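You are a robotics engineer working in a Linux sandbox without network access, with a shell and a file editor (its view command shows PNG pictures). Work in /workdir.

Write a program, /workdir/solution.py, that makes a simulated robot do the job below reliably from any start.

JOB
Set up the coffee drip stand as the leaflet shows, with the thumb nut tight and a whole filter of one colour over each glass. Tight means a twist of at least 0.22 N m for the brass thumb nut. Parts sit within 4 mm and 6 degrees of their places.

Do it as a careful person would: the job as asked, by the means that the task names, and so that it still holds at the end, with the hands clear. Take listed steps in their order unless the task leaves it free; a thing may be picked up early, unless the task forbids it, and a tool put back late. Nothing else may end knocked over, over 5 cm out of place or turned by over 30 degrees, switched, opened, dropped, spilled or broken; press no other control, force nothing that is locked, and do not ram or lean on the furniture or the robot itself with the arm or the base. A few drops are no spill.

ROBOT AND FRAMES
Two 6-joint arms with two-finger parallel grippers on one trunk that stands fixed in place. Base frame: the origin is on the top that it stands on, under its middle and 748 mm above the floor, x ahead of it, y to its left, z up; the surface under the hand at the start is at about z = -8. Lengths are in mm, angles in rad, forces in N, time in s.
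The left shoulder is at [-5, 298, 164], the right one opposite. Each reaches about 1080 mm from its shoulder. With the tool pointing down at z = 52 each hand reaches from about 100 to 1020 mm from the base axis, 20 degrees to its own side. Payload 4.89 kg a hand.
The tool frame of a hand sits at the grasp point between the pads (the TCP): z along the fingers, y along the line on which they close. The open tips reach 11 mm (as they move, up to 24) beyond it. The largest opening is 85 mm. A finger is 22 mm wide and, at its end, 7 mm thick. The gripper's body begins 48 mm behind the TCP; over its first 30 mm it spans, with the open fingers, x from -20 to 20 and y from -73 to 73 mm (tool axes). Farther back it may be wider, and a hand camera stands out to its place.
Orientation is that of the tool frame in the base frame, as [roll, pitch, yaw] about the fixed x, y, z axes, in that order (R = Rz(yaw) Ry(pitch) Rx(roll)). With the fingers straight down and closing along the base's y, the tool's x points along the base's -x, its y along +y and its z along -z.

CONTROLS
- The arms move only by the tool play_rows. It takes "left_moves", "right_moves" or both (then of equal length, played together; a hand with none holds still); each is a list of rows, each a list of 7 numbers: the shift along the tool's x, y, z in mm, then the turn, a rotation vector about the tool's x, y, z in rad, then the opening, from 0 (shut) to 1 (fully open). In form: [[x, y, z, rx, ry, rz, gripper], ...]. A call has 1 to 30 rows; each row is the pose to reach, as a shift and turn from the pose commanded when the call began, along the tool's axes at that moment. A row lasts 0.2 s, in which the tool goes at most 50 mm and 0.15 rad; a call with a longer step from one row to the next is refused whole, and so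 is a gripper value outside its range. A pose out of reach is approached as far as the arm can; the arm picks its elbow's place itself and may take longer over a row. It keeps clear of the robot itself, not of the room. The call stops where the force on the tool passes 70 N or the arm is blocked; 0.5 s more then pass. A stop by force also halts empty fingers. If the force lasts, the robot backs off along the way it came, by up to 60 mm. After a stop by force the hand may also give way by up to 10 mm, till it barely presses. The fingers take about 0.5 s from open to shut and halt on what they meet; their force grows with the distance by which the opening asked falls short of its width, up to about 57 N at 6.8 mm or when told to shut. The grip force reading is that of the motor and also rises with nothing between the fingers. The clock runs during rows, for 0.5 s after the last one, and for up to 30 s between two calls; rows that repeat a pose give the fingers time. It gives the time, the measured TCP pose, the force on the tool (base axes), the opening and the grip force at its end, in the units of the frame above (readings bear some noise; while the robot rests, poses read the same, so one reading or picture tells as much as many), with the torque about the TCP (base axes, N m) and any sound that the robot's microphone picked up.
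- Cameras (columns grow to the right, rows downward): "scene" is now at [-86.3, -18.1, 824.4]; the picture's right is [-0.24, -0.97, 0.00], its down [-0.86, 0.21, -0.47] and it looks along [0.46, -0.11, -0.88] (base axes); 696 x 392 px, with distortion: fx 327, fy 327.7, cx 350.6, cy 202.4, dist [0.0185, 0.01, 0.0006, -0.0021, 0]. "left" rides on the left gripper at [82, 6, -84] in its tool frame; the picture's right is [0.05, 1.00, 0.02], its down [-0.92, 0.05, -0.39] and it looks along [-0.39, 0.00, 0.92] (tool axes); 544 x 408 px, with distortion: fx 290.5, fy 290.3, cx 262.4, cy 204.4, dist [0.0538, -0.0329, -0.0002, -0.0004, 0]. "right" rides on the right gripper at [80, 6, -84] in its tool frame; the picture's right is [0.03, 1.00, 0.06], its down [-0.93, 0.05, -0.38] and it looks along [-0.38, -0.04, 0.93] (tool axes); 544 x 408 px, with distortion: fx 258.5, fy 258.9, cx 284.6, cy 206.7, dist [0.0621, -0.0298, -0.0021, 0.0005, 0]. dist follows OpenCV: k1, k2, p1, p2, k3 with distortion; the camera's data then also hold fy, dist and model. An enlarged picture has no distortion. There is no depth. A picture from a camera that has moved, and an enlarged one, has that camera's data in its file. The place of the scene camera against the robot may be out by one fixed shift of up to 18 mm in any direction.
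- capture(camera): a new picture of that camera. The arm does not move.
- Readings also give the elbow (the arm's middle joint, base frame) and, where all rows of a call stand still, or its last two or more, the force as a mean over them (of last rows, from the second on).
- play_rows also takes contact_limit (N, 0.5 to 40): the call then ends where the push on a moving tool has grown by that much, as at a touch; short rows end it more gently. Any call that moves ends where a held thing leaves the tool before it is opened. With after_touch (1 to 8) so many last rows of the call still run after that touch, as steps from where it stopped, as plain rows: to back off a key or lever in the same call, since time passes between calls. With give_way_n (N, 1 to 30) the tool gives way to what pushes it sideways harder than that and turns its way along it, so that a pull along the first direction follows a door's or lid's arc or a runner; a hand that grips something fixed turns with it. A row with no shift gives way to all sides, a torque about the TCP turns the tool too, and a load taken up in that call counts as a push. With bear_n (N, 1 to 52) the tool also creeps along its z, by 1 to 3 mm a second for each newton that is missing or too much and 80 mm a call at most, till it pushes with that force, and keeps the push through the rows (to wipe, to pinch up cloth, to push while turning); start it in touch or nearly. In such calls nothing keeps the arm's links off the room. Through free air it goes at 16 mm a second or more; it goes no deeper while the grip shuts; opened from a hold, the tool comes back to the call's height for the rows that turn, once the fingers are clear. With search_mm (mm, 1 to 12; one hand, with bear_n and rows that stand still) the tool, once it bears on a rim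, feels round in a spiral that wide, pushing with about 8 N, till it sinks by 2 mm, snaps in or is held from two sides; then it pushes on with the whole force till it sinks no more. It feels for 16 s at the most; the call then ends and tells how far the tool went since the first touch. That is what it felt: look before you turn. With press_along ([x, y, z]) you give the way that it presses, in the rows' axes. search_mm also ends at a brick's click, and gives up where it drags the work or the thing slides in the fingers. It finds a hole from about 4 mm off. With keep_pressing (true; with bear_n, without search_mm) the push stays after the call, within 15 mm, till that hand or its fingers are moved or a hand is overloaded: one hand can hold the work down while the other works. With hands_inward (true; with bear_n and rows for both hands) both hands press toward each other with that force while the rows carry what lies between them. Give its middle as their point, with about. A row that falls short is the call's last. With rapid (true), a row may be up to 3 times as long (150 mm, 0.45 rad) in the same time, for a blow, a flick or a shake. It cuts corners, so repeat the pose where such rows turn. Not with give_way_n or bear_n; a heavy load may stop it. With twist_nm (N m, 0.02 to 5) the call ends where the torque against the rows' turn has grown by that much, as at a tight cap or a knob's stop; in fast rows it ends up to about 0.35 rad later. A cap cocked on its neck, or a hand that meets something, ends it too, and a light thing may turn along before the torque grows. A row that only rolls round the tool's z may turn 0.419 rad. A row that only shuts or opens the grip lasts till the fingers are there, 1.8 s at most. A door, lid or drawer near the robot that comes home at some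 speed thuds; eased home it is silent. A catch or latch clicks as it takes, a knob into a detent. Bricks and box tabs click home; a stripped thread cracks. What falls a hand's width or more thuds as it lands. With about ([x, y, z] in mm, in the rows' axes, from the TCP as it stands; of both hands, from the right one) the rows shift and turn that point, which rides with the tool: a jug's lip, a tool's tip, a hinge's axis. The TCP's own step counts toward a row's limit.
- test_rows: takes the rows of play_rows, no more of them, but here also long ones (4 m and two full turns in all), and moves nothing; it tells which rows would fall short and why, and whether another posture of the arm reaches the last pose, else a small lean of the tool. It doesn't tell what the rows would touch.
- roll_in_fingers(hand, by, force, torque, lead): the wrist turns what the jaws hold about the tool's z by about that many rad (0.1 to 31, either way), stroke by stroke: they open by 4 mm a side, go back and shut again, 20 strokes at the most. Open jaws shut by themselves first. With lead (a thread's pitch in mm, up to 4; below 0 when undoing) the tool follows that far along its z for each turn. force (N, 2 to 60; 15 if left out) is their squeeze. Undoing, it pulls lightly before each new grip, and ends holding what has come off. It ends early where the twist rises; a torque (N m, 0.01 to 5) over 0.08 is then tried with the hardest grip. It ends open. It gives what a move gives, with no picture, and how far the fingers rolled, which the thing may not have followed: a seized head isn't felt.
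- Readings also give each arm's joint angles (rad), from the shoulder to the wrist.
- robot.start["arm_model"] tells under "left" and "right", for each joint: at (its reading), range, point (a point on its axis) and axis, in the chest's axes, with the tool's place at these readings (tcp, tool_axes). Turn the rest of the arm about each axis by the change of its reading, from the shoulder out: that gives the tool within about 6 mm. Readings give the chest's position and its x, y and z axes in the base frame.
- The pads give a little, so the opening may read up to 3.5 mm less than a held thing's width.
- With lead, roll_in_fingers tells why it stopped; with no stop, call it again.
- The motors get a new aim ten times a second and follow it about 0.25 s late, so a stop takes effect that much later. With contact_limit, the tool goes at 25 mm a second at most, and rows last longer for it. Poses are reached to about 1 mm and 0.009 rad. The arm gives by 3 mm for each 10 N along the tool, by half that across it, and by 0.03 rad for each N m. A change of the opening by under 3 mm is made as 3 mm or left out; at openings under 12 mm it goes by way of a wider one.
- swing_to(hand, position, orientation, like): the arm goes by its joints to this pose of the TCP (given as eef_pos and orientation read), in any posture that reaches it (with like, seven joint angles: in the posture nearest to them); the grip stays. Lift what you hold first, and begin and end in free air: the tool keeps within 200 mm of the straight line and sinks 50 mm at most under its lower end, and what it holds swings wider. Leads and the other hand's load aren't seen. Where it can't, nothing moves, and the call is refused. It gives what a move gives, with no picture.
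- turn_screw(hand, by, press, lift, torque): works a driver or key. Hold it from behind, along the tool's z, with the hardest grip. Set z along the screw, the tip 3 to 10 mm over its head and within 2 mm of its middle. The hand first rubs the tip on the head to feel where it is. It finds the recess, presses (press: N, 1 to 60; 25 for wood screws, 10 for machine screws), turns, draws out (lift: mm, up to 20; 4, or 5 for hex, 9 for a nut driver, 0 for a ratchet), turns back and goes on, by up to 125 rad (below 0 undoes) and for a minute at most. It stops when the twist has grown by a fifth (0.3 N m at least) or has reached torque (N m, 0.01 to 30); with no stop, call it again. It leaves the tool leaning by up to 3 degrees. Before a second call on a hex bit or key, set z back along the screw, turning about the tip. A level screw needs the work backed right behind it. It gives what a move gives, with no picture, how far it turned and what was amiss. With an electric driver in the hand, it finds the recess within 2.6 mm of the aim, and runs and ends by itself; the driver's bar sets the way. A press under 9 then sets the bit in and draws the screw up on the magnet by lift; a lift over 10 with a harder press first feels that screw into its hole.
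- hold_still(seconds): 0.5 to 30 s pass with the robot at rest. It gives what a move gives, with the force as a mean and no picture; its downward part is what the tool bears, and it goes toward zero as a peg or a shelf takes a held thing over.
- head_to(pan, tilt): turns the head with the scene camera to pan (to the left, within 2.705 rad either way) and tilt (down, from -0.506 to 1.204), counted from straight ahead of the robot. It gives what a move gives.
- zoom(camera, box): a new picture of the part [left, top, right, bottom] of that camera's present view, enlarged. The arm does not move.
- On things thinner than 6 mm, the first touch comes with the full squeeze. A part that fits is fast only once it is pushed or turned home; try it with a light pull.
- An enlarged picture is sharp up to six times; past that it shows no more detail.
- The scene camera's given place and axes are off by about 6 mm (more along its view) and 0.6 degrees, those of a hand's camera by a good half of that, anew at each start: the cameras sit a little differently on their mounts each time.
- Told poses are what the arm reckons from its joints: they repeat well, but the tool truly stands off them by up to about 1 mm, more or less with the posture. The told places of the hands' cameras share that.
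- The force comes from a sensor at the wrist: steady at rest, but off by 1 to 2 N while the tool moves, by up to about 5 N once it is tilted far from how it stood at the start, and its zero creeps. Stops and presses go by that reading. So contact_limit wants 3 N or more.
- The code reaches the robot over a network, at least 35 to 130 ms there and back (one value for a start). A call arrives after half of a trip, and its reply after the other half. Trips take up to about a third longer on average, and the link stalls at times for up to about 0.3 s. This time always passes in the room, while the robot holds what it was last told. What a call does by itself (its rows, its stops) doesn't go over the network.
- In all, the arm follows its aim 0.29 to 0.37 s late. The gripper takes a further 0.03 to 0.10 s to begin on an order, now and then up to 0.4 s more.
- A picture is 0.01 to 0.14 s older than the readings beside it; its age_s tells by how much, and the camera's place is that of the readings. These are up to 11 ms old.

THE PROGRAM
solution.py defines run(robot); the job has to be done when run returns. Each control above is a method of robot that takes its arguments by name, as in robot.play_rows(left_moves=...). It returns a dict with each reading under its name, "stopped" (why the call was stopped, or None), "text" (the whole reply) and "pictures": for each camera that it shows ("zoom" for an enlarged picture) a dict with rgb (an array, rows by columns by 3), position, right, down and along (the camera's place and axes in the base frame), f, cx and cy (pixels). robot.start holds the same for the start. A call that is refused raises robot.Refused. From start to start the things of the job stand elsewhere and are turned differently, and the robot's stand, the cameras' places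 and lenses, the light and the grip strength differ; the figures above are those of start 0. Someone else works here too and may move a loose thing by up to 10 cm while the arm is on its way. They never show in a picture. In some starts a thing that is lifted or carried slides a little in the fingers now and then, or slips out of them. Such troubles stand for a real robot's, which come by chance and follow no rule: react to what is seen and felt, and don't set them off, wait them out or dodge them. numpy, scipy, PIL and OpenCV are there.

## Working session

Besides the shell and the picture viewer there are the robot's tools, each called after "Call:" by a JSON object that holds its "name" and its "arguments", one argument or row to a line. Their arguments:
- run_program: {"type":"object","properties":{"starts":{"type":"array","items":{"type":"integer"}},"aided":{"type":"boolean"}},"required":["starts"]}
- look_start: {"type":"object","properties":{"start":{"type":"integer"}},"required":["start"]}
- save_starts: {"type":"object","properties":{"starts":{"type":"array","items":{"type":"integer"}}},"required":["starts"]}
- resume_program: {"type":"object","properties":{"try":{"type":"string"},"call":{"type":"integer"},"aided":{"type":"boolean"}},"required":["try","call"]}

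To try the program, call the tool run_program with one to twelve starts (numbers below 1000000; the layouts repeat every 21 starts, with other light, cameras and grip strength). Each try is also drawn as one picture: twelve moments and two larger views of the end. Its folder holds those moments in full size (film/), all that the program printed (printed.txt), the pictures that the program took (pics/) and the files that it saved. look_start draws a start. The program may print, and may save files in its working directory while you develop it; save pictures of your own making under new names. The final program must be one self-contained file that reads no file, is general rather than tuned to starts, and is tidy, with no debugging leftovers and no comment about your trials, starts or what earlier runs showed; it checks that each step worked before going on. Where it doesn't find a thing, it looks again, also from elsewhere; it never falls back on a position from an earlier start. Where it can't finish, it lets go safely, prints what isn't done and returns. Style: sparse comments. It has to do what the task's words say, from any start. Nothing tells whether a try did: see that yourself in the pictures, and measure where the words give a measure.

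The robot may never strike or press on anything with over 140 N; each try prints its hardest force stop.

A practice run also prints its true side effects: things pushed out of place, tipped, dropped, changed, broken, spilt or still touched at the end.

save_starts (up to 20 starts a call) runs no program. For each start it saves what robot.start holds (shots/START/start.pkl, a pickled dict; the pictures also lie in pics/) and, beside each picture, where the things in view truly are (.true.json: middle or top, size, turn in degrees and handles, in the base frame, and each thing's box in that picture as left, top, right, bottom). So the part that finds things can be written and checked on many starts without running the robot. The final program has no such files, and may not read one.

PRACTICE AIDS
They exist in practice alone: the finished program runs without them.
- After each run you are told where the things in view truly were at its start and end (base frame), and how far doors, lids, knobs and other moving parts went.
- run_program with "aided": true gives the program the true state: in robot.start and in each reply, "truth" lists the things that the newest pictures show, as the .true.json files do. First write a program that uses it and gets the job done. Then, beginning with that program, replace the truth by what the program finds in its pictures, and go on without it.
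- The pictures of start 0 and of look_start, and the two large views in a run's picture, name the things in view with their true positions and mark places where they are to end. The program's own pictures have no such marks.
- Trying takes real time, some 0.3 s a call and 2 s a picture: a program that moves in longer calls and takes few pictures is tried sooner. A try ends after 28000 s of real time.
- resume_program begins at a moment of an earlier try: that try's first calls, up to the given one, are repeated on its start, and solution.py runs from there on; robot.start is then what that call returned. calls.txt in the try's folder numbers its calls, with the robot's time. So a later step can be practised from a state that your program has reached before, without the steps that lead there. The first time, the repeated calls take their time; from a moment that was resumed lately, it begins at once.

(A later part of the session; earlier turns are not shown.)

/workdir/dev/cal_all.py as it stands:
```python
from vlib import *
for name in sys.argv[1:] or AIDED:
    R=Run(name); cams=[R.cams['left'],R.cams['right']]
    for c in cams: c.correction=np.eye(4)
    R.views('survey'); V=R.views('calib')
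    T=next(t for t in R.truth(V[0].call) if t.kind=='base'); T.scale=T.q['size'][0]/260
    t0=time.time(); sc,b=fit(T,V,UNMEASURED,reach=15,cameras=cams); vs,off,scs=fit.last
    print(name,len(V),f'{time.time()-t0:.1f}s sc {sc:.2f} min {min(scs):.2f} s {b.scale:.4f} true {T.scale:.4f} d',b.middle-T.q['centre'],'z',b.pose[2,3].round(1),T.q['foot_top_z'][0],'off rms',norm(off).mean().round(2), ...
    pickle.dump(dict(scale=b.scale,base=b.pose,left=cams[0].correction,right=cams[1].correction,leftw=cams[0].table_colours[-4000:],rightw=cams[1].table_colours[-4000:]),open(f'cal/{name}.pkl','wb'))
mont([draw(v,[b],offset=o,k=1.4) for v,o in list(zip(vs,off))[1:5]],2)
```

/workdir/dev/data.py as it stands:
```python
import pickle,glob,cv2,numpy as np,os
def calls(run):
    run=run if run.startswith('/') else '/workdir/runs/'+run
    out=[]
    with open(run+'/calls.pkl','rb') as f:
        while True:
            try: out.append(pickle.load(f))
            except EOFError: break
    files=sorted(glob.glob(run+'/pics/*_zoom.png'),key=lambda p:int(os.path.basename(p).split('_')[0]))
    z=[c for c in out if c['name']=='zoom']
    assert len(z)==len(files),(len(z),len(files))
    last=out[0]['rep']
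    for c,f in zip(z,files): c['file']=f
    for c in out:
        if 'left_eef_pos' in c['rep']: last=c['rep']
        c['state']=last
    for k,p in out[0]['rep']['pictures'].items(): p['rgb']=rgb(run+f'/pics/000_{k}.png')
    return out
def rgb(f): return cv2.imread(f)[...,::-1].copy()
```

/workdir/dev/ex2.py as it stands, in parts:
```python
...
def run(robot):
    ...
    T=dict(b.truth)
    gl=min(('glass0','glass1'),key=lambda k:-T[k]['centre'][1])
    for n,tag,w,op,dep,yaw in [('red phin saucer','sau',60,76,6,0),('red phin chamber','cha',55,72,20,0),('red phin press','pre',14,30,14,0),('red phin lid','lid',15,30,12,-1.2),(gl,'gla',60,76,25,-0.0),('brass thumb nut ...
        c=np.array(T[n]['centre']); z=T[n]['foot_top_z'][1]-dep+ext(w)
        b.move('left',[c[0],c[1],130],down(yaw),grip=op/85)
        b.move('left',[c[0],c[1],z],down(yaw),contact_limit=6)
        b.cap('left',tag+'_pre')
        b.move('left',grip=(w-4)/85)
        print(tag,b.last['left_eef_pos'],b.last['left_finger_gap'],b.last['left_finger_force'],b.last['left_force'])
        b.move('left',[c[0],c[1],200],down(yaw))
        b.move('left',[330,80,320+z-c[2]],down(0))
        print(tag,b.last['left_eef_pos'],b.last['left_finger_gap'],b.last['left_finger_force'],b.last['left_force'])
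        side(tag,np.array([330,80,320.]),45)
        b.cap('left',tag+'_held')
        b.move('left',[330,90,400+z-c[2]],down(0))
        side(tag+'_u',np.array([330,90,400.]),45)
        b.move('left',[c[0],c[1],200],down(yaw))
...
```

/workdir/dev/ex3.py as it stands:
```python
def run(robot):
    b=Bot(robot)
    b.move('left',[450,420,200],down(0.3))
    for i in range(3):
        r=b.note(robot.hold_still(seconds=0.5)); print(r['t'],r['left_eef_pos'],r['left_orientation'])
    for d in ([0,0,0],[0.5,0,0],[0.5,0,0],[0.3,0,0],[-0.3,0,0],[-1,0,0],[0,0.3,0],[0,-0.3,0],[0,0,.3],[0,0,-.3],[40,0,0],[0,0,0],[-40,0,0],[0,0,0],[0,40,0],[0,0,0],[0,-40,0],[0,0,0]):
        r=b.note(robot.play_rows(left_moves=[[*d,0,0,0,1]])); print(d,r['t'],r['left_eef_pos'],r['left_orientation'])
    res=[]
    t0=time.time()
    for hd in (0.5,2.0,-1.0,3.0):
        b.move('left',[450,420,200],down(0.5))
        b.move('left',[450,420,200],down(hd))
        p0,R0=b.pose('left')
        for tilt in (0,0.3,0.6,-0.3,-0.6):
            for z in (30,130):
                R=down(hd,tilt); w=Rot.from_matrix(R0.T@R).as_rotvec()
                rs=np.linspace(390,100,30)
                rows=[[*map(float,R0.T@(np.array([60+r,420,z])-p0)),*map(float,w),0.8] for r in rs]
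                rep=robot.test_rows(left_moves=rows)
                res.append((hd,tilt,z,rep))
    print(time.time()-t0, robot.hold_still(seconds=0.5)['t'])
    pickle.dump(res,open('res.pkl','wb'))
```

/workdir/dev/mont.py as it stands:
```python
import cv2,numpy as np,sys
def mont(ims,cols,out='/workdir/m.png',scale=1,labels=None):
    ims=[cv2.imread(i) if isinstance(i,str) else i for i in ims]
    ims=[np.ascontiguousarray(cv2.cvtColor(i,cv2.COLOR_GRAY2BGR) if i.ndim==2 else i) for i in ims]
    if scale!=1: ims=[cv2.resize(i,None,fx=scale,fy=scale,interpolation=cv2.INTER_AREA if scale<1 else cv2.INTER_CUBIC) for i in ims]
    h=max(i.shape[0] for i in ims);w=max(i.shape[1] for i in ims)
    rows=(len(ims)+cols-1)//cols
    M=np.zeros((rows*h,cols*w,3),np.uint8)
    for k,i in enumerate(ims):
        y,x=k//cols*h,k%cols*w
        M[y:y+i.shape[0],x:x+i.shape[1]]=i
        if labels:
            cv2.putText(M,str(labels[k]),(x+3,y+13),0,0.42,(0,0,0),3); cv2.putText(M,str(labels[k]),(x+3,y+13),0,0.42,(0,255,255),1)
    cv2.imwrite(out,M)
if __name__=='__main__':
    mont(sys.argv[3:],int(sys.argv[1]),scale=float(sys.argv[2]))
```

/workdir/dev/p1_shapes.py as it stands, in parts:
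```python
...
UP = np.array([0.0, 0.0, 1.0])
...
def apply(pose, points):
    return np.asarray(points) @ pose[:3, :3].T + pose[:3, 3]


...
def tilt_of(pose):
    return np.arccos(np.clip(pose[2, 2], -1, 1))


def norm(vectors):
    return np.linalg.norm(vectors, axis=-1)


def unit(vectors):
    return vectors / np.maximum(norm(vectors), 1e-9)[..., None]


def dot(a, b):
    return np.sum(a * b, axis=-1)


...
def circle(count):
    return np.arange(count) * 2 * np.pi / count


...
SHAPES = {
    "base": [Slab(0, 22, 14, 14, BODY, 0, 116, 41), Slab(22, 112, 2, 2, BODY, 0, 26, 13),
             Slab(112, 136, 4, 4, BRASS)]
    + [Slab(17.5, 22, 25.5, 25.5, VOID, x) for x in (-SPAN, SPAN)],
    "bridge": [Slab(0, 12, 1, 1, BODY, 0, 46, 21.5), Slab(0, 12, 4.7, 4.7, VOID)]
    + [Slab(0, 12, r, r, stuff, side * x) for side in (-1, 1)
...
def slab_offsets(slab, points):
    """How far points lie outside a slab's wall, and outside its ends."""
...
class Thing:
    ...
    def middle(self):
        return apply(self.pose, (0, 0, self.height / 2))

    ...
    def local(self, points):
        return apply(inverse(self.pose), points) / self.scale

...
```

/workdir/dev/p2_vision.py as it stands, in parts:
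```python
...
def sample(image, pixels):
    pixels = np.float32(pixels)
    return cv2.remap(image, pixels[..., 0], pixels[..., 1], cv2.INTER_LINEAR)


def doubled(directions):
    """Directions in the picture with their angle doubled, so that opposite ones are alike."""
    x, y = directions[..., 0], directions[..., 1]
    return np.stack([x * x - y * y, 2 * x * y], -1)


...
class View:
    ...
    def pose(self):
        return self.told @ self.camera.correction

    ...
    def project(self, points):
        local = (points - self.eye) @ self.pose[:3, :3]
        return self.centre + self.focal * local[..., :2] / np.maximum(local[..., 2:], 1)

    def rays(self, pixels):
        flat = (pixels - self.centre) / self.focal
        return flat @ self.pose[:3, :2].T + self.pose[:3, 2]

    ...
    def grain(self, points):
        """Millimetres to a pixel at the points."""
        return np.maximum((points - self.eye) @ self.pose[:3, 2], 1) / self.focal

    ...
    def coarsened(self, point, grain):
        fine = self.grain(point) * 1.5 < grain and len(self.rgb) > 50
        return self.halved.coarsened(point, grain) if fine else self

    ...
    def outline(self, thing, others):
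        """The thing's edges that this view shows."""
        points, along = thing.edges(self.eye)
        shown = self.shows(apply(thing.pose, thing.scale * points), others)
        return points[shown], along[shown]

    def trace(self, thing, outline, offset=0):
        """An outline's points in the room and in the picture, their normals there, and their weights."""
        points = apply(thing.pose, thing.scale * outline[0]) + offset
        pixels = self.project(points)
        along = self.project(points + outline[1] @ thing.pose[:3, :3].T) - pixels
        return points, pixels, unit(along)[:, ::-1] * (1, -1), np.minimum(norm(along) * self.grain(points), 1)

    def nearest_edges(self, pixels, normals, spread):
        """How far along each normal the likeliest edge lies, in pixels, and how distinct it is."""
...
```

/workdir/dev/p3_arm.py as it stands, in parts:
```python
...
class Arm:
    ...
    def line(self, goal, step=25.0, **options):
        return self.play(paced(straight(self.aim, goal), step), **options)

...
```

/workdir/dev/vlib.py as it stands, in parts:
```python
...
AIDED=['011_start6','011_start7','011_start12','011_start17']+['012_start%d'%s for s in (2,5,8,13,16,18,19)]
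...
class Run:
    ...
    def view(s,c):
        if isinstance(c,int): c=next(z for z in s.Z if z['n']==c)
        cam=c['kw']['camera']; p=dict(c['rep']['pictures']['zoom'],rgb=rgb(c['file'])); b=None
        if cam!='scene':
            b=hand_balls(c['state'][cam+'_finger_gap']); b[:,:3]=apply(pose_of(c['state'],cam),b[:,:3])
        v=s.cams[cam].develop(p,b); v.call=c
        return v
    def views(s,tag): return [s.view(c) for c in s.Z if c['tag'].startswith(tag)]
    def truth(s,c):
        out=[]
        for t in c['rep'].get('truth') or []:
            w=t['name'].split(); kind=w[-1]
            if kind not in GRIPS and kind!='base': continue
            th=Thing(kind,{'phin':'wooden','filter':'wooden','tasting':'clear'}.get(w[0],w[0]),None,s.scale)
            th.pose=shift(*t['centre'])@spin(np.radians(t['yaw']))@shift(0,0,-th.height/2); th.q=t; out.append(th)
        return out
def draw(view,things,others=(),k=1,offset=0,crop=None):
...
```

```bash
cd /workdir/dev; cat > t.py <<'E'
from vlib import *
R=Run('012_start13'); last={}
for c in R.C[:135]:
    for t in c['rep'].get('truth') or []:
        n=t['name']
        if t['centre'][1]>200 and (n not in last or norm(np.subtract(t['centre'],last[n]['centre']))>2.5): print(c['n'],n,t['centre'],t.get('yaw'),t.get('tilt'),t.get('size')); last[n]=t
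for c in R.C[122:130]: print(c['n'],c['name'],c['state']['left_eef_pos'],c['state']['left_orientation'],c['state']['left_force'],c['rep'].get('heard'))
mont([v.rgb[...,::-1] for v in R.views('pick wooden')],2,scale=1.2)
E
python3 t.py; cat ../runs/012_start13/printed.txt | head -5
```

```text
0 phin stand base [392.0, 225.0, 64.0] -99.0 0 [268.0, 113.0, 140.0]
0 filter bridge [224.0, 261.0, 0.0] -95.0 0 [247.0, 86.0, 12.0]
0 tasting glass [284.0, 673.0, 29.0] -164.0 81 [60.0, 60.0, 77.0]
0 red phin chamber [188.0, 636.0, 26.0] -20.0 2 [53.0, 53.0, 51.0]
0 red phin press [462.0, 539.0, 7.0] -163.0 123 [46.0, 46.0, 28.0]
0 brass thumb nut [233.0, 670.0, 7.0] -177.0 2 [31.0, 31.0, 16.0]
0 yellow t-shirt [593.0, 701.0, 40.0] None None None
8 red phin saucer [223.0, 420.0, 18.0] -86.0 2 [80.0, 80.0, 19.0]
21 red phin lid [183.0, 561.0, 18.0] -4.0 3 [59.0, 59.0, 29.0]
25 slate parts tray [243.0, 532.0, 6.0] -86.0 2 [337.0, 173.0, 11.0]
110 tasting glass [436.0, 342.0, 160.0] -56.0 0 [60.0, 60.0, 77.0]
111 tasting glass [284.0, 673.0, 29.0] -164.0 81 [60.0, 60.0, 77.0]
111 tasting glass [436.0, 342.0, 160.0] -56.0 0 [60.0, 60.0, 77.0]
112 tasting glass [284.0, 673.0, 29.0] -164.0 81 [60.0, 60.0, 77.0]
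112 tasting glass [405.0, 303.0, 62.0] -56.0 0 [60.0, 60.0, 77.0]
113 tasting glass [284.0, 673.0, 29.0] -164.0 81 [60.0, 60.0, 77.0]
113 tasting glass [405.0, 303.0, 62.0] -56.0 0 [60.0, 60.0, 77.0]
114 tasting glass [284.0, 673.0, 29.0] -164.0 81 [60.0, 60.0, 77.0]
114 tasting glass [405.0, 304.0, 50.0] -56.0 0 [60.0, 60.0, 77.0]
115 tasting glass [284.0, 673.0, 29.0] -164.0 81 [60.0, 60.0, 77.0]
115 tasting glass [405.0, 303.0, 50.0] -56.0 0 [60.0, 60.0, 77.0]
116 tasting glass [284.0, 673.0, 29.0] -164.0 81 [60.0, 60.0, 77.0]
116 tasting glass [405.0, 303.0, 50.0] -56.0 0 [60.0, 60.0, 77.0]
117 tasting glass [284.0, 673.0, 29.0] -164.0 81 [60.0, 60.0, 77.0]
117 tasting glass [405.0, 303.0, 50.0] -56.0 0 [60.0, 60.0, 77.0]
118 tasting glass [284.0, 673.0, 29.0] -164.0 81 [60.0, 60.0, 77.0]
118 tasting glass [405.0, 303.0, 50.0] -56.0 0 [60.0, 60.0, 77.0]
119 tasting glass [284.0, 673.0, 29.0] -164.0 81 [60.0, 60.0, 77.0]
119 tasting glass [405.0, 303.0, 50.0] -56.0 0 [60.0, 60.0, 77.0]
120 tasting glass [284.0, 673.0, 29.0] -164.0 81 [60.0, 60.0, 77.0]
120 tasting glass [405.0, 303.0, 50.0] -56.0 0 [60.0, 60.0, 77.0]
121 tasting glass [284.0, 673.0, 29.0] -164.0 81 [60.0, 60.0, 77.0]
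121 tasting glass [405.0, 303.0, 50.0] -56.0 0 [60.0, 60.0, 77.0]
122 tasting glass [284.0, 673.0, 29.0] -164.0 81 [60.0, 60.0, 77.0]
122 tasting glass [405.0, 303.0, 50.0] -56.0 0 [60.0, 60.0, 77.0]
123 tasting glass [284.0, 673.0, 29.0] -164.0 81 [60.0, 60.0, 77.0]
123 tasting glass [405.0, 303.0, 50.0] -56.0 0 [60.0, 60.0, 77.0]
124 tasting glass [284.0, 673.0, 29.0] -164.0 81 [60.0, 60.0, 77.0]
124 tasting glass [405.0, 303.0, 50.0] -56.0 0 [60.0, 60.0, 77.0]
125 tasting glass [284.0, 673.0, 29.0] -164.0 81 [60.0, 60.0, 77.0]
125 tasting glass [405.0, 303.0, 50.0] -56.0 0 [60.0, 60.0, 77.0]
126 tasting glass [284.0, 673.0, 29.0] -164.0 81 [60.0, 60.0, 77.0]
126 tasting glass [405.0, 303.0, 50.0] -56.0 0 [60.0, 60.0, 77.0]
127 tasting glass [284.0, 673.0, 29.0] -164.0 81 [60.0, 60.0, 77.0]
127 tasting glass [405.0, 303.0, 50.0] -56.0 0 [60.0, 60.0, 77.0]
128 filter bridge [222.0, 246.0, 62.0] -95.0 1 [247.0, 86.0, 12.0]
128 tasting glass [283.0, 680.0, 34.0] 159.0 90 [60.0, 60.0, 77.0]
128 red phin saucer [222.0, 428.0, 65.0] -86.0 12 [80.0, 80.0, 19.0]
128 red phin chamber [188.0, 642.0, 36.0] -20.0 12 [53.0, 53.0, 51.0]
128 tasting glass [405.0, 303.0, 50.0] -56.0 0 [60.0, 60.0, 77.0]
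128 brass thumb nut [233.0, 672.0, 12.0] -177.0 12 [31.0, 31.0, 16.0]
128 slate parts tray [242.0, 537.0, 35.0] -86.0 12 [337.0, 173.0, 11.0]
129 filter bridge [456.0, 216.0, 179.0] -99.0 2 [247.0, 86.0, 12.0]
129 tasting glass [285.0, 675.0, 28.0] -157.0 79 [60.0, 60.0, 77.0]
129 red phin saucer [221.0, 431.0, 7.0] -87.0 0 [80.0, 80.0, 19.0]
129 red phin chamber [188.0, 634.0, 23.0] -21.0 0 [53.0, 53.0, 51.0]
129 tasting glass [405.0, 303.0, 50.0] -56.0 0 [60.0, 60.0, 77.0]
129 brass thumb nut [233.0, 669.0, 6.0] -177.0 0 [31.0, 31.0, 16.0]
129 slate parts tray [242.0, 531.0, -1.0] -86.0 0 [337.0, 173.0, 11.0]
130 tasting glass [285.0, 675.0, 28.0] -157.0 79 [60.0, 60.0, 77.0]
130 tasting glass [405.0, 303.0, 50.0] -56.0 0 [60.0, 60.0, 77.0]
131 filter bridge [392.0, 225.0, 145.0] -99.0 3 [247.0, 86.0, 12.0]
131 tasting glass [285.0, 675.0, 28.0] -157.0 79 [60.0, 60.0, 77.0]
131 tasting glass [405.0, 303.0, 50.0] -56.0 0 [60.0, 60.0, 77.0]
132 tasting glass [285.0, 675.0, 28.0] -157.0 79 [60.0, 60.0, 77.0]
132 tasting glass [405.0, 303.0, 50.0] -56.0 0 [60.0, 60.0, 77.0]
133 filter bridge [392.0, 226.0, 116.0] -99.0 3 [247.0, 86.0, 12.0]
133 tasting glass [285.0, 675.0, 28.0] -157.0 79 [60.0, 60.0, 77.0]
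133 tasting glass [405.0, 303.0, 50.0] -56.0 0 [60.0, 60.0, 77.0]
134 tasting glass [285.0, 675.0, 28.0] -157.0 79 [60.0, 60.0, 77.0]
134 tasting glass [405.0, 303.0, 50.0] -56.0 0 [60.0, 60.0, 77.0]
122 zoom [265.1, 239.3, 181.1] [3.14, -0.103, 2.623] [0.6, -0.2, 0.1] None
123 play_rows [222.1, 243.3, 82.2] [-3.142, -0.333, 1.485] [1.4, -0.4, 0.4] None
124 zoom [222.1, 243.3, 82.2] [-3.142, -0.333, 1.485] [1.4, -0.4, 0.4] None
125 play_rows [222.7, 258.2, 19.6] [3.14, -0.332, 1.489] [1.2, -0.6, 0.0] None
126 zoom [222.7, 258.2, 19.6] [3.14, -0.332, 1.489] [1.2, -0.6, 0.0] None
127 play_rows [223.1, 258.0, 19.7] [-3.136, -0.333, 1.487] [-0.4, -0.3, 4.0] None
128 play_rows [222.0, 243.4, 81.6] [-3.136, -0.323, 1.485] [1.3, 0.2, -4.1] None
129 play_rows [456.2, 212.9, 198.8] [-3.129, -0.338, 1.417] [0.9, -0.6, -1.1] None
```

View /workdir/m.png

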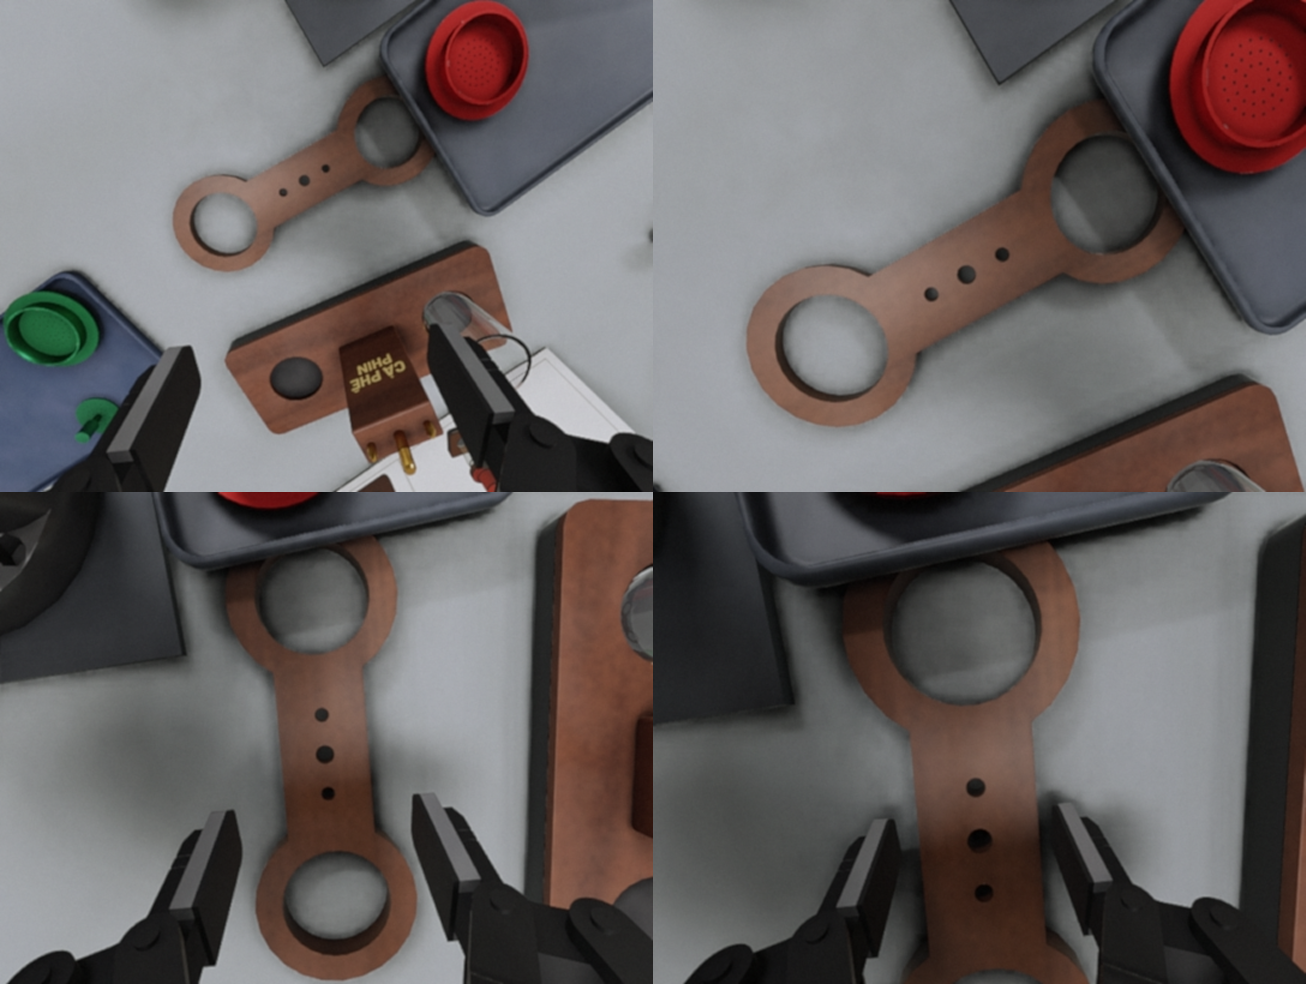

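```bash
cd /workdir/dev
sed -i "s/V=R.views('calib')/V=R.views('calib')[3*(name=='012_start19'):]/" cal_all.py; python3 cal_all.py 012_start19
cat > shapes_fit.py <<'E'
from vlib import *
import collections,itertools
acc=collections.defaultdict(list); ims=collections.defaultdict(list); scs=collections.defaultdict(list)
def collect(t,views,offs):
    for v,o in zip(views,offs):
        ol=v.outline(t,()); lev=abs(ol[1][:,2])<.01; ol=(ol[0][lev],ol[1][lev])
        if len(ol[0])<5: continue
        v=v.coarsened(t.middle,.2); P,px,n,w=v.trace(t,ol,o); g=v.grain(t.middle)
        m,d=v.nearest_edges(px,n,max(1,.7/g)); m=m*v.grain(P)/t.scale
        ac=unit(np.cross(v.rays(px+n[:,::-1]*(-1,1)),P-v.eye))@t.pose[:3,:3]; out=np.cross(ol[1],UP)
        for i,s in enumerate(SHAPES[t.kind]):
            wall,_=slab_offsets(s,ol[0])
            for e,z in enumerate((s.z0,s.z1)):
                k=(abs(wall)<.01)&(abs(ol[0][:,2]-z)<.01)
                for nm,kk in ((('',k),) if not s.hx else (('x',k&(abs(out[:,0])>.999)),('y',k&(abs(out[:,1])>.999)),('c',k&(abs(out[:,:2]).max(1)<.9)))):
                    acc[t.kind,abs(s.x),z,(s.r0,s.r1)[e],nm].append(np.c_[dot(ac,out),ac[:,2],m,d][kk])
for name in AIDED:
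    R=Run(name)
    V=R.views('calib')[3:]; sc,t=fit(R.base,V,SLIDING); collect(t,*fit.last[:2]); scs['base'].append(sc)
    for tag,g in itertools.groupby(R.Z,key=lambda c:c['tag']):
        g=list(g)
        if not tag.startswith('pick') or len(g)!=4: continue
        T=[t for t in R.truth(g[-1]) if tag=='pick '+str(t)]; cam=g[-1]['kw']['camera']
        T=[t for t in T if norm(t.middle[:2]-g[-1]['state'][cam+'_eef_pos'][:2])<20 and t.q['tilt']<5]
        if not T: continue
        V=[R.view(c) for c in g[1:]]; sc,t=fit(T[0],V,LOOSE,reach=6); collect(t,*fit.last[:2]); scs[t.kind].append(sc)
        scs[t.kind+' d'].append(np.r_[t.middle-T[0].middle,np.degrees(tilt_of(t.pose))-T[0].q['tilt']])
        if len(ims[t.kind])<1 and name==AIDED[int(sys.argv[1])]: ims[t.kind]+=[draw(v,[t],k=1.5,offset=o,crop=380) for v,o in list(zip(*fit.last[:2]))[::2]]
for k,a in acc.items():
    a=np.vstack(a)
    if len(a)<30: continue
    x=np.zeros(2)
    for _ in range(10):
        w=a[:,3]/(1+((a[:,2]-a[:,:2]@x)/.3)**2); x=np.linalg.solve(a[:,:2].T*w@a[:,:2]+np.eye(2)*w.sum()*.003,a[:,:2].T@(w*a[:,2]))
    print(k,len(a),'dr,dz',x,'seen',np.mean(a[:,3]*(abs(a[:,2]-a[:,:2]@x)<.4)).round(2))
for k,v in scs.items():
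    v=np.array(v); print(k,len(v),*((v.mean(0),v.std(0),abs(v).max(0)) if v.ndim>1 else (np.percentile(v,[0,10,50]),)))
mont(sum(ims.values(),[]),4)
E
python3 shapes_fit.py 4
```

```text
012_start19 9 0.5s sc 0.75 min 0.59 s 0.9969 true 0.9923 d [0.17 0.81 0.7 ] z -5.1 -6.0 off rms 0.34 [ 0.3  4.  -3.3 -0.9 -3.8 -1.1] [-2.3 -1.6  6.6  2.8  0.4  2.4]
('base', 0, 0, 14, 'x') 90 dr,dz [0.   0.33] seen 0.61
('base', 0, 0, 14, 'y') 1128 dr,dz [-0.14  0.96] seen 0.57
('base', 0, 22, 14, 'x') 1940 dr,dz [-0.   -0.13] seen 0.91
('base', 0, 22, 14, 'y') 5769 dr,dz [ 0.02 -0.1 ] seen 0.83
('base', 0, 22, 14, 'c') 343 dr,dz [ 0.34 -0.11] seen 0.91
('base', 0, 22, 2, 'x') 127 dr,dz [-0.25  1.32] seen 0.68
('base', 0, 22, 2, 'y') 287 dr,dz [0.6  0.98] seen 0.63
('base', 0, 22, 2, 'c') 105 dr,dz [0.4  1.86] seen 0.71
('base', 0, 112, 2, 'x') 570 dr,dz [-0.3  -0.95] seen 0.57
('base', 0, 112, 2, 'y') 1312 dr,dz [ 0.04 -0.7 ] seen 0.44
('base', 0, 112, 2, 'c') 380 dr,dz [ 0.2  -1.24] seen 0.55
('base', 0, 112, 4, '') 150 dr,dz [-0.23 -0.42] seen 0.77
('base', 0, 136, 4, '') 380 dr,dz [-0.68 -0.39] seen 0.56
('base', 78, 17.5, 25.5, '') 2998 dr,dz [ 0.06 -0.38] seen 0.49
('base', 78, 22, 25.5, '') 4323 dr,dz [0.13 0.11] seen 0.85
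('glass', 0, 0, 24, '') 349 dr,dz [0.17 0.6 ] seen 0.77
('glass', 0, 75, 29, '') 1661 dr,dz [0.01 0.2 ] seen 0.8
('glass', 0, 7, 22, '') 597 dr,dz [-0.29  0.45] seen 0.66
('glass', 0, 75, 26.7, '') 1432 dr,dz [-0.28  0.04] seen 0.73
('bridge', 0, 0, 1, 'y') 33 dr,dz [-0.34 -0.36] seen 0.71
('bridge', 0, 12, 1, 'y') 396 dr,dz [-0.45 -0.03] seen 0.83
('bridge', 0, 12, 4.7, '') 72 dr,dz [-0.23  0.03] seen 0.98
('bridge', 78, 0, 42, '') 187 dr,dz [-0.36  0.23] seen 0.79
('bridge', 78, 12, 42, '') 923 dr,dz [-0.2  -0.08] seen 0.83
('bridge', 78, 0, 27.8, '') 535 dr,dz [0.15 0.7 ] seen 0.73
('bridge', 78, 12, 27.8, '') 770 dr,dz [ 0.2  -0.04] seen 0.82
('bridge', 20, 0, 3.6, '') 42 dr,dz [0.04 0.66] seen 0.42
('bridge', 20, 12, 3.6, '') 144 dr,dz [-0.24  0.02] seen 0.98
('nut', 0, 0, 15, '') 235 dr,dz [-0.17  1.44] seen 0.5
('nut', 0, 16, 15, '') 600 dr,dz [-0.07 -0.02] seen 0.94
('nut', 0, 0, 4.2, '') 58 dr,dz [ 0.05 -0.6 ] seen 0.68
('nut', 0, 16, 4.2, '') 180 dr,dz [0.05 0.07] seen 0.97
('saucer', 0, 6, 39, '') 754 dr,dz [0.01 1.86] seen 0.85
('saucer', 0, 8, 39, '') 2022 dr,dz [0.04 0.35] seen 0.83
('saucer', 0, 8, 29.3, '') 461 dr,dz [0.05 0.2 ] seen 0.63
('saucer', 0, 18, 29.3, '') 1575 dr,dz [-0.17 -0.17] seen 0.3
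('saucer', 0, 8, 26.7, '') 1271 dr,dz [-0.16  0.1 ] seen 0.71
('saucer', 0, 18, 28.8, '') 1577 dr,dz [-0.24 -0.86] seen 0.36
('chamber', 0, 0, 25.5, '') 569 dr,dz [0.   0.75] seen 0.78
('chamber', 0, 48, 26.7, '') 982 dr,dz [0.07 1.19] seen 0.83
('chamber', 0, 50, 26.7, '') 2150 dr,dz [ 0.07 -0.09] seen 0.96
('chamber', 0, 15, 23.3, '') 4492 dr,dz [ 0.05 -0.26] seen 0.58
('chamber', 0, 50, 23.3, '') 1830 dr,dz [-0.03  0.03] seen 0.99
('press', 0, 0, 22.3, '') 877 dr,dz [-0.06  1.32] seen 0.83
('press', 0, 3, 22.3, '') 1668 dr,dz [-0.01 -0.08] seen 0.96
('press', 0, 3, 3.5, '') 105 dr,dz [-0.07 -0.07] seen 0.7
('press', 0, 14, 6.5, '') 249 dr,dz [-0.05 -0.98] seen 0.75
('press', 0, 27, 6.5, '') 468 dr,dz [0.01 0.04] seen 0.74
('lid', 0, 6, 28.5, '') 961 dr,dz [-0.    1.36] seen 0.95
('lid', 0, 8, 28.5, '') 7344 dr,dz [ 0.01 -0.03] seen 0.95
('lid', 0, 12.5, 7, '') 984 dr,dz [-0.34  1.18] seen 0.7
('lid', 0, 28, 7, '') 468 dr,dz [-0.13 -1.34] seen 0.9
base 11 [0.75 0.76 0.79]
glass 10 [0.74 0.76 0.78]
glass d 10 [-0.29  0.05 -1.31  0.43] [0.64 0.25 0.29 0.08] [1.23 0.4  1.77 0.53]
bridge 6 [0.61 0.67 0.77]
bridge d 6 [-0.03  0.19 -0.25  0.26] [0.35 0.49 0.52 0.13] [0.7  0.97 1.12 0.51]
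nut 5 [0.67 0.73 0.82]
nut d 5 [ 0.24  0.48 -1.72  1.68] [0.63 0.51 0.9  0.59] [0.85 1.17 3.33 2.74]
saucer 11 [0.59 0.61 0.64]
saucer d 11 [ 0.02  0.32 -1.06  1.49] [0.49 0.4  1.11 1.24] [0.98 1.   2.91 4.72]
chamber 14 [0.75 0.77 0.81]
chamber d 14 [-0.02  0.08 -0.34  0.41] [0.49 0.45 0.71 0.1 ] [0.89 0.97 2.25 0.57]
press 13 [0.81 0.82 0.85]
press d 13 [-0.17  0.12 -0.9   0.2 ] [0.6  0.44 0.59 0.13] [1.11 1.04 2.17 0.5 ]
lid 13 [0.83 0.85 0.86]
lid d 13 [-0.43  0.05 -0.68  0.56] [0.48 0.3  0.64 0.44] [1.26 0.6  1.52 1.38]
```

View /workdir/m.png

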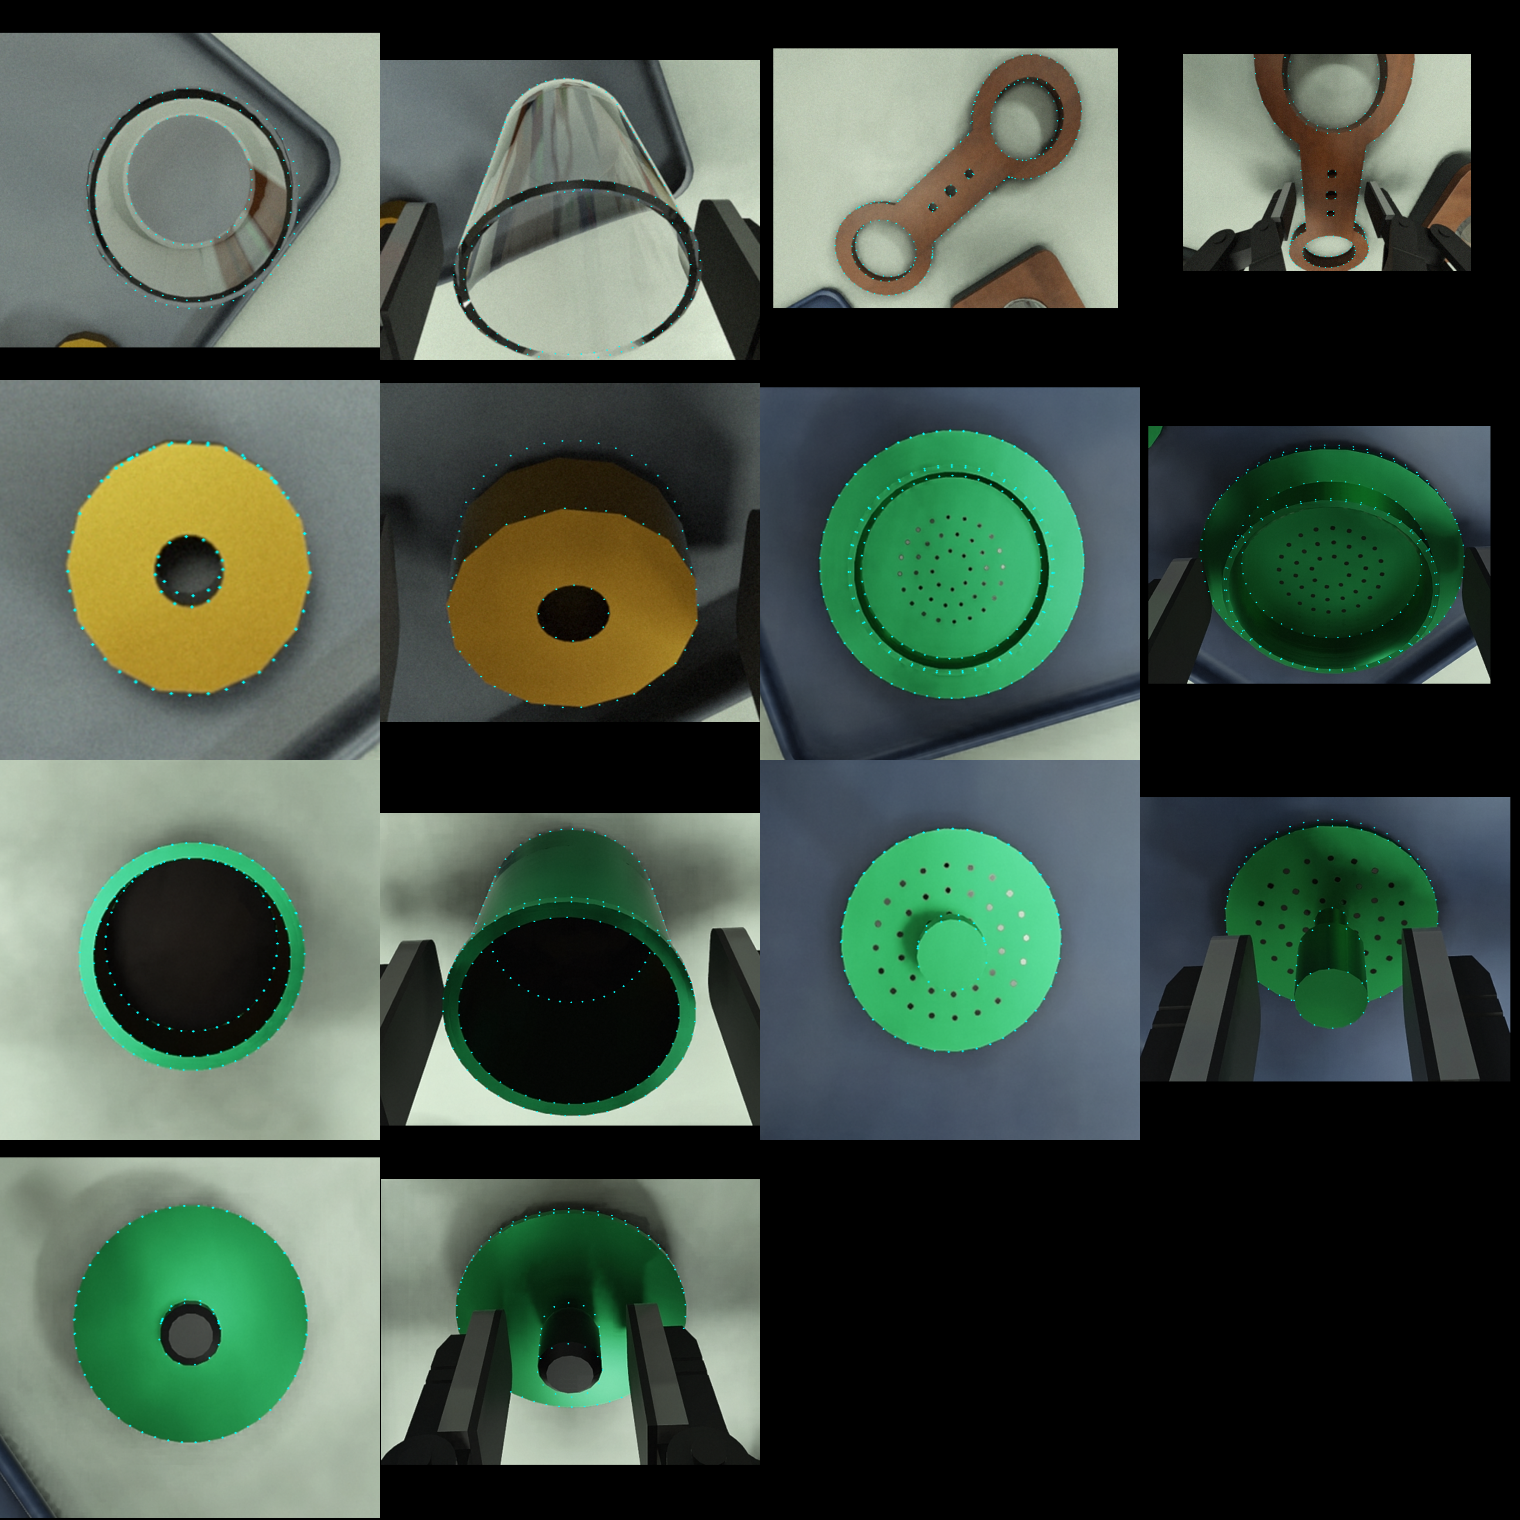

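```bash
cd /workdir/dev; cat > rz.py <<'E'
from vlib import *
import collections,itertools
acc={}; 
rs=np.arange(0.5,41,.125)
for name in AIDED:
    R=Run(name)
    for tag,g in itertools.groupby(R.Z,key=lambda c:c['tag']):
        g=list(g)
        if not tag.startswith('pick') or len(g)!=4 or tag.split()[-1] not in sys.argv[1:]: continue
        T=[t for t in R.truth(g[-1]) if tag=='pick '+str(t)]; cam=g[-1]['kw']['camera']
        T=[t for t in T if norm(t.middle[:2]-g[-1]['state'][cam+'_eef_pos'][:2])<20 and t.q['tilt']<1]
        if not T: continue
        V=[R.view(c) for c in g[1:]]; sc,t=fit(T[0],V,(20,20,5,1e-4,1e-4,1e-4,1e-5),reach=6)
        zs=np.arange(t.height/t.scale+2,max(-2,t.height/t.scale-32),-.125); a=circle(72)
        A=acc.setdefault(t.kind,[np.zeros((len(zs),len(rs),3)),zs])[0]
        for ch,(v,o) in enumerate(zip(*fit.last[:2])):
            for ang in a:
                d=np.array([np.cos(ang),np.sin(ang),0]); P=apply(t.pose,t.scale*(rs[None,:,None]*d+zs[:,None,None]*UP))+o
                c=d@t.local(v.eye)/norm(t.local(v.eye)[:2])
                if ch==1 or (ch==2 and abs(c)<.8): continue
                px=v.project(P); n=unit(v.project(P+t.pose[:3,:3]@np.cross(UP,d))-px)[...,::-1]*(1,-1)
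                r=np.sqrt(np.maximum(dot(sample(v.contrast,px),doubled(n)),0)); A[...,0 if ch==0 else 1 if c>0 else 2]+=r/(r+.1)
ims=[]
for k,(A,zs) in acc.items():
    im=cv2.resize(np.uint8(np.clip(A/A.max((0,1))*330,0,255)),None,fx=2,fy=2)
    for r in range(0,41,5): x=int((r-.5)*16); cv2.line(im,(x,0),(x,999),(90,90,90)); cv2.putText(im,str(r),(x,10),0,.35,(255,255,255))
    for z in range(0,80,2): y=int((zs[0]-z)*16); cv2.line(im,(0,y),(999,y),(70,70,70)); cv2.putText(im,str(z),(0,y),0,.35,(255,255,255))
    ims.append(im)
mont(ims,2,labels=list(acc))
E
python3 rz.py nut saucer press lid
```

```text
(no output)
```

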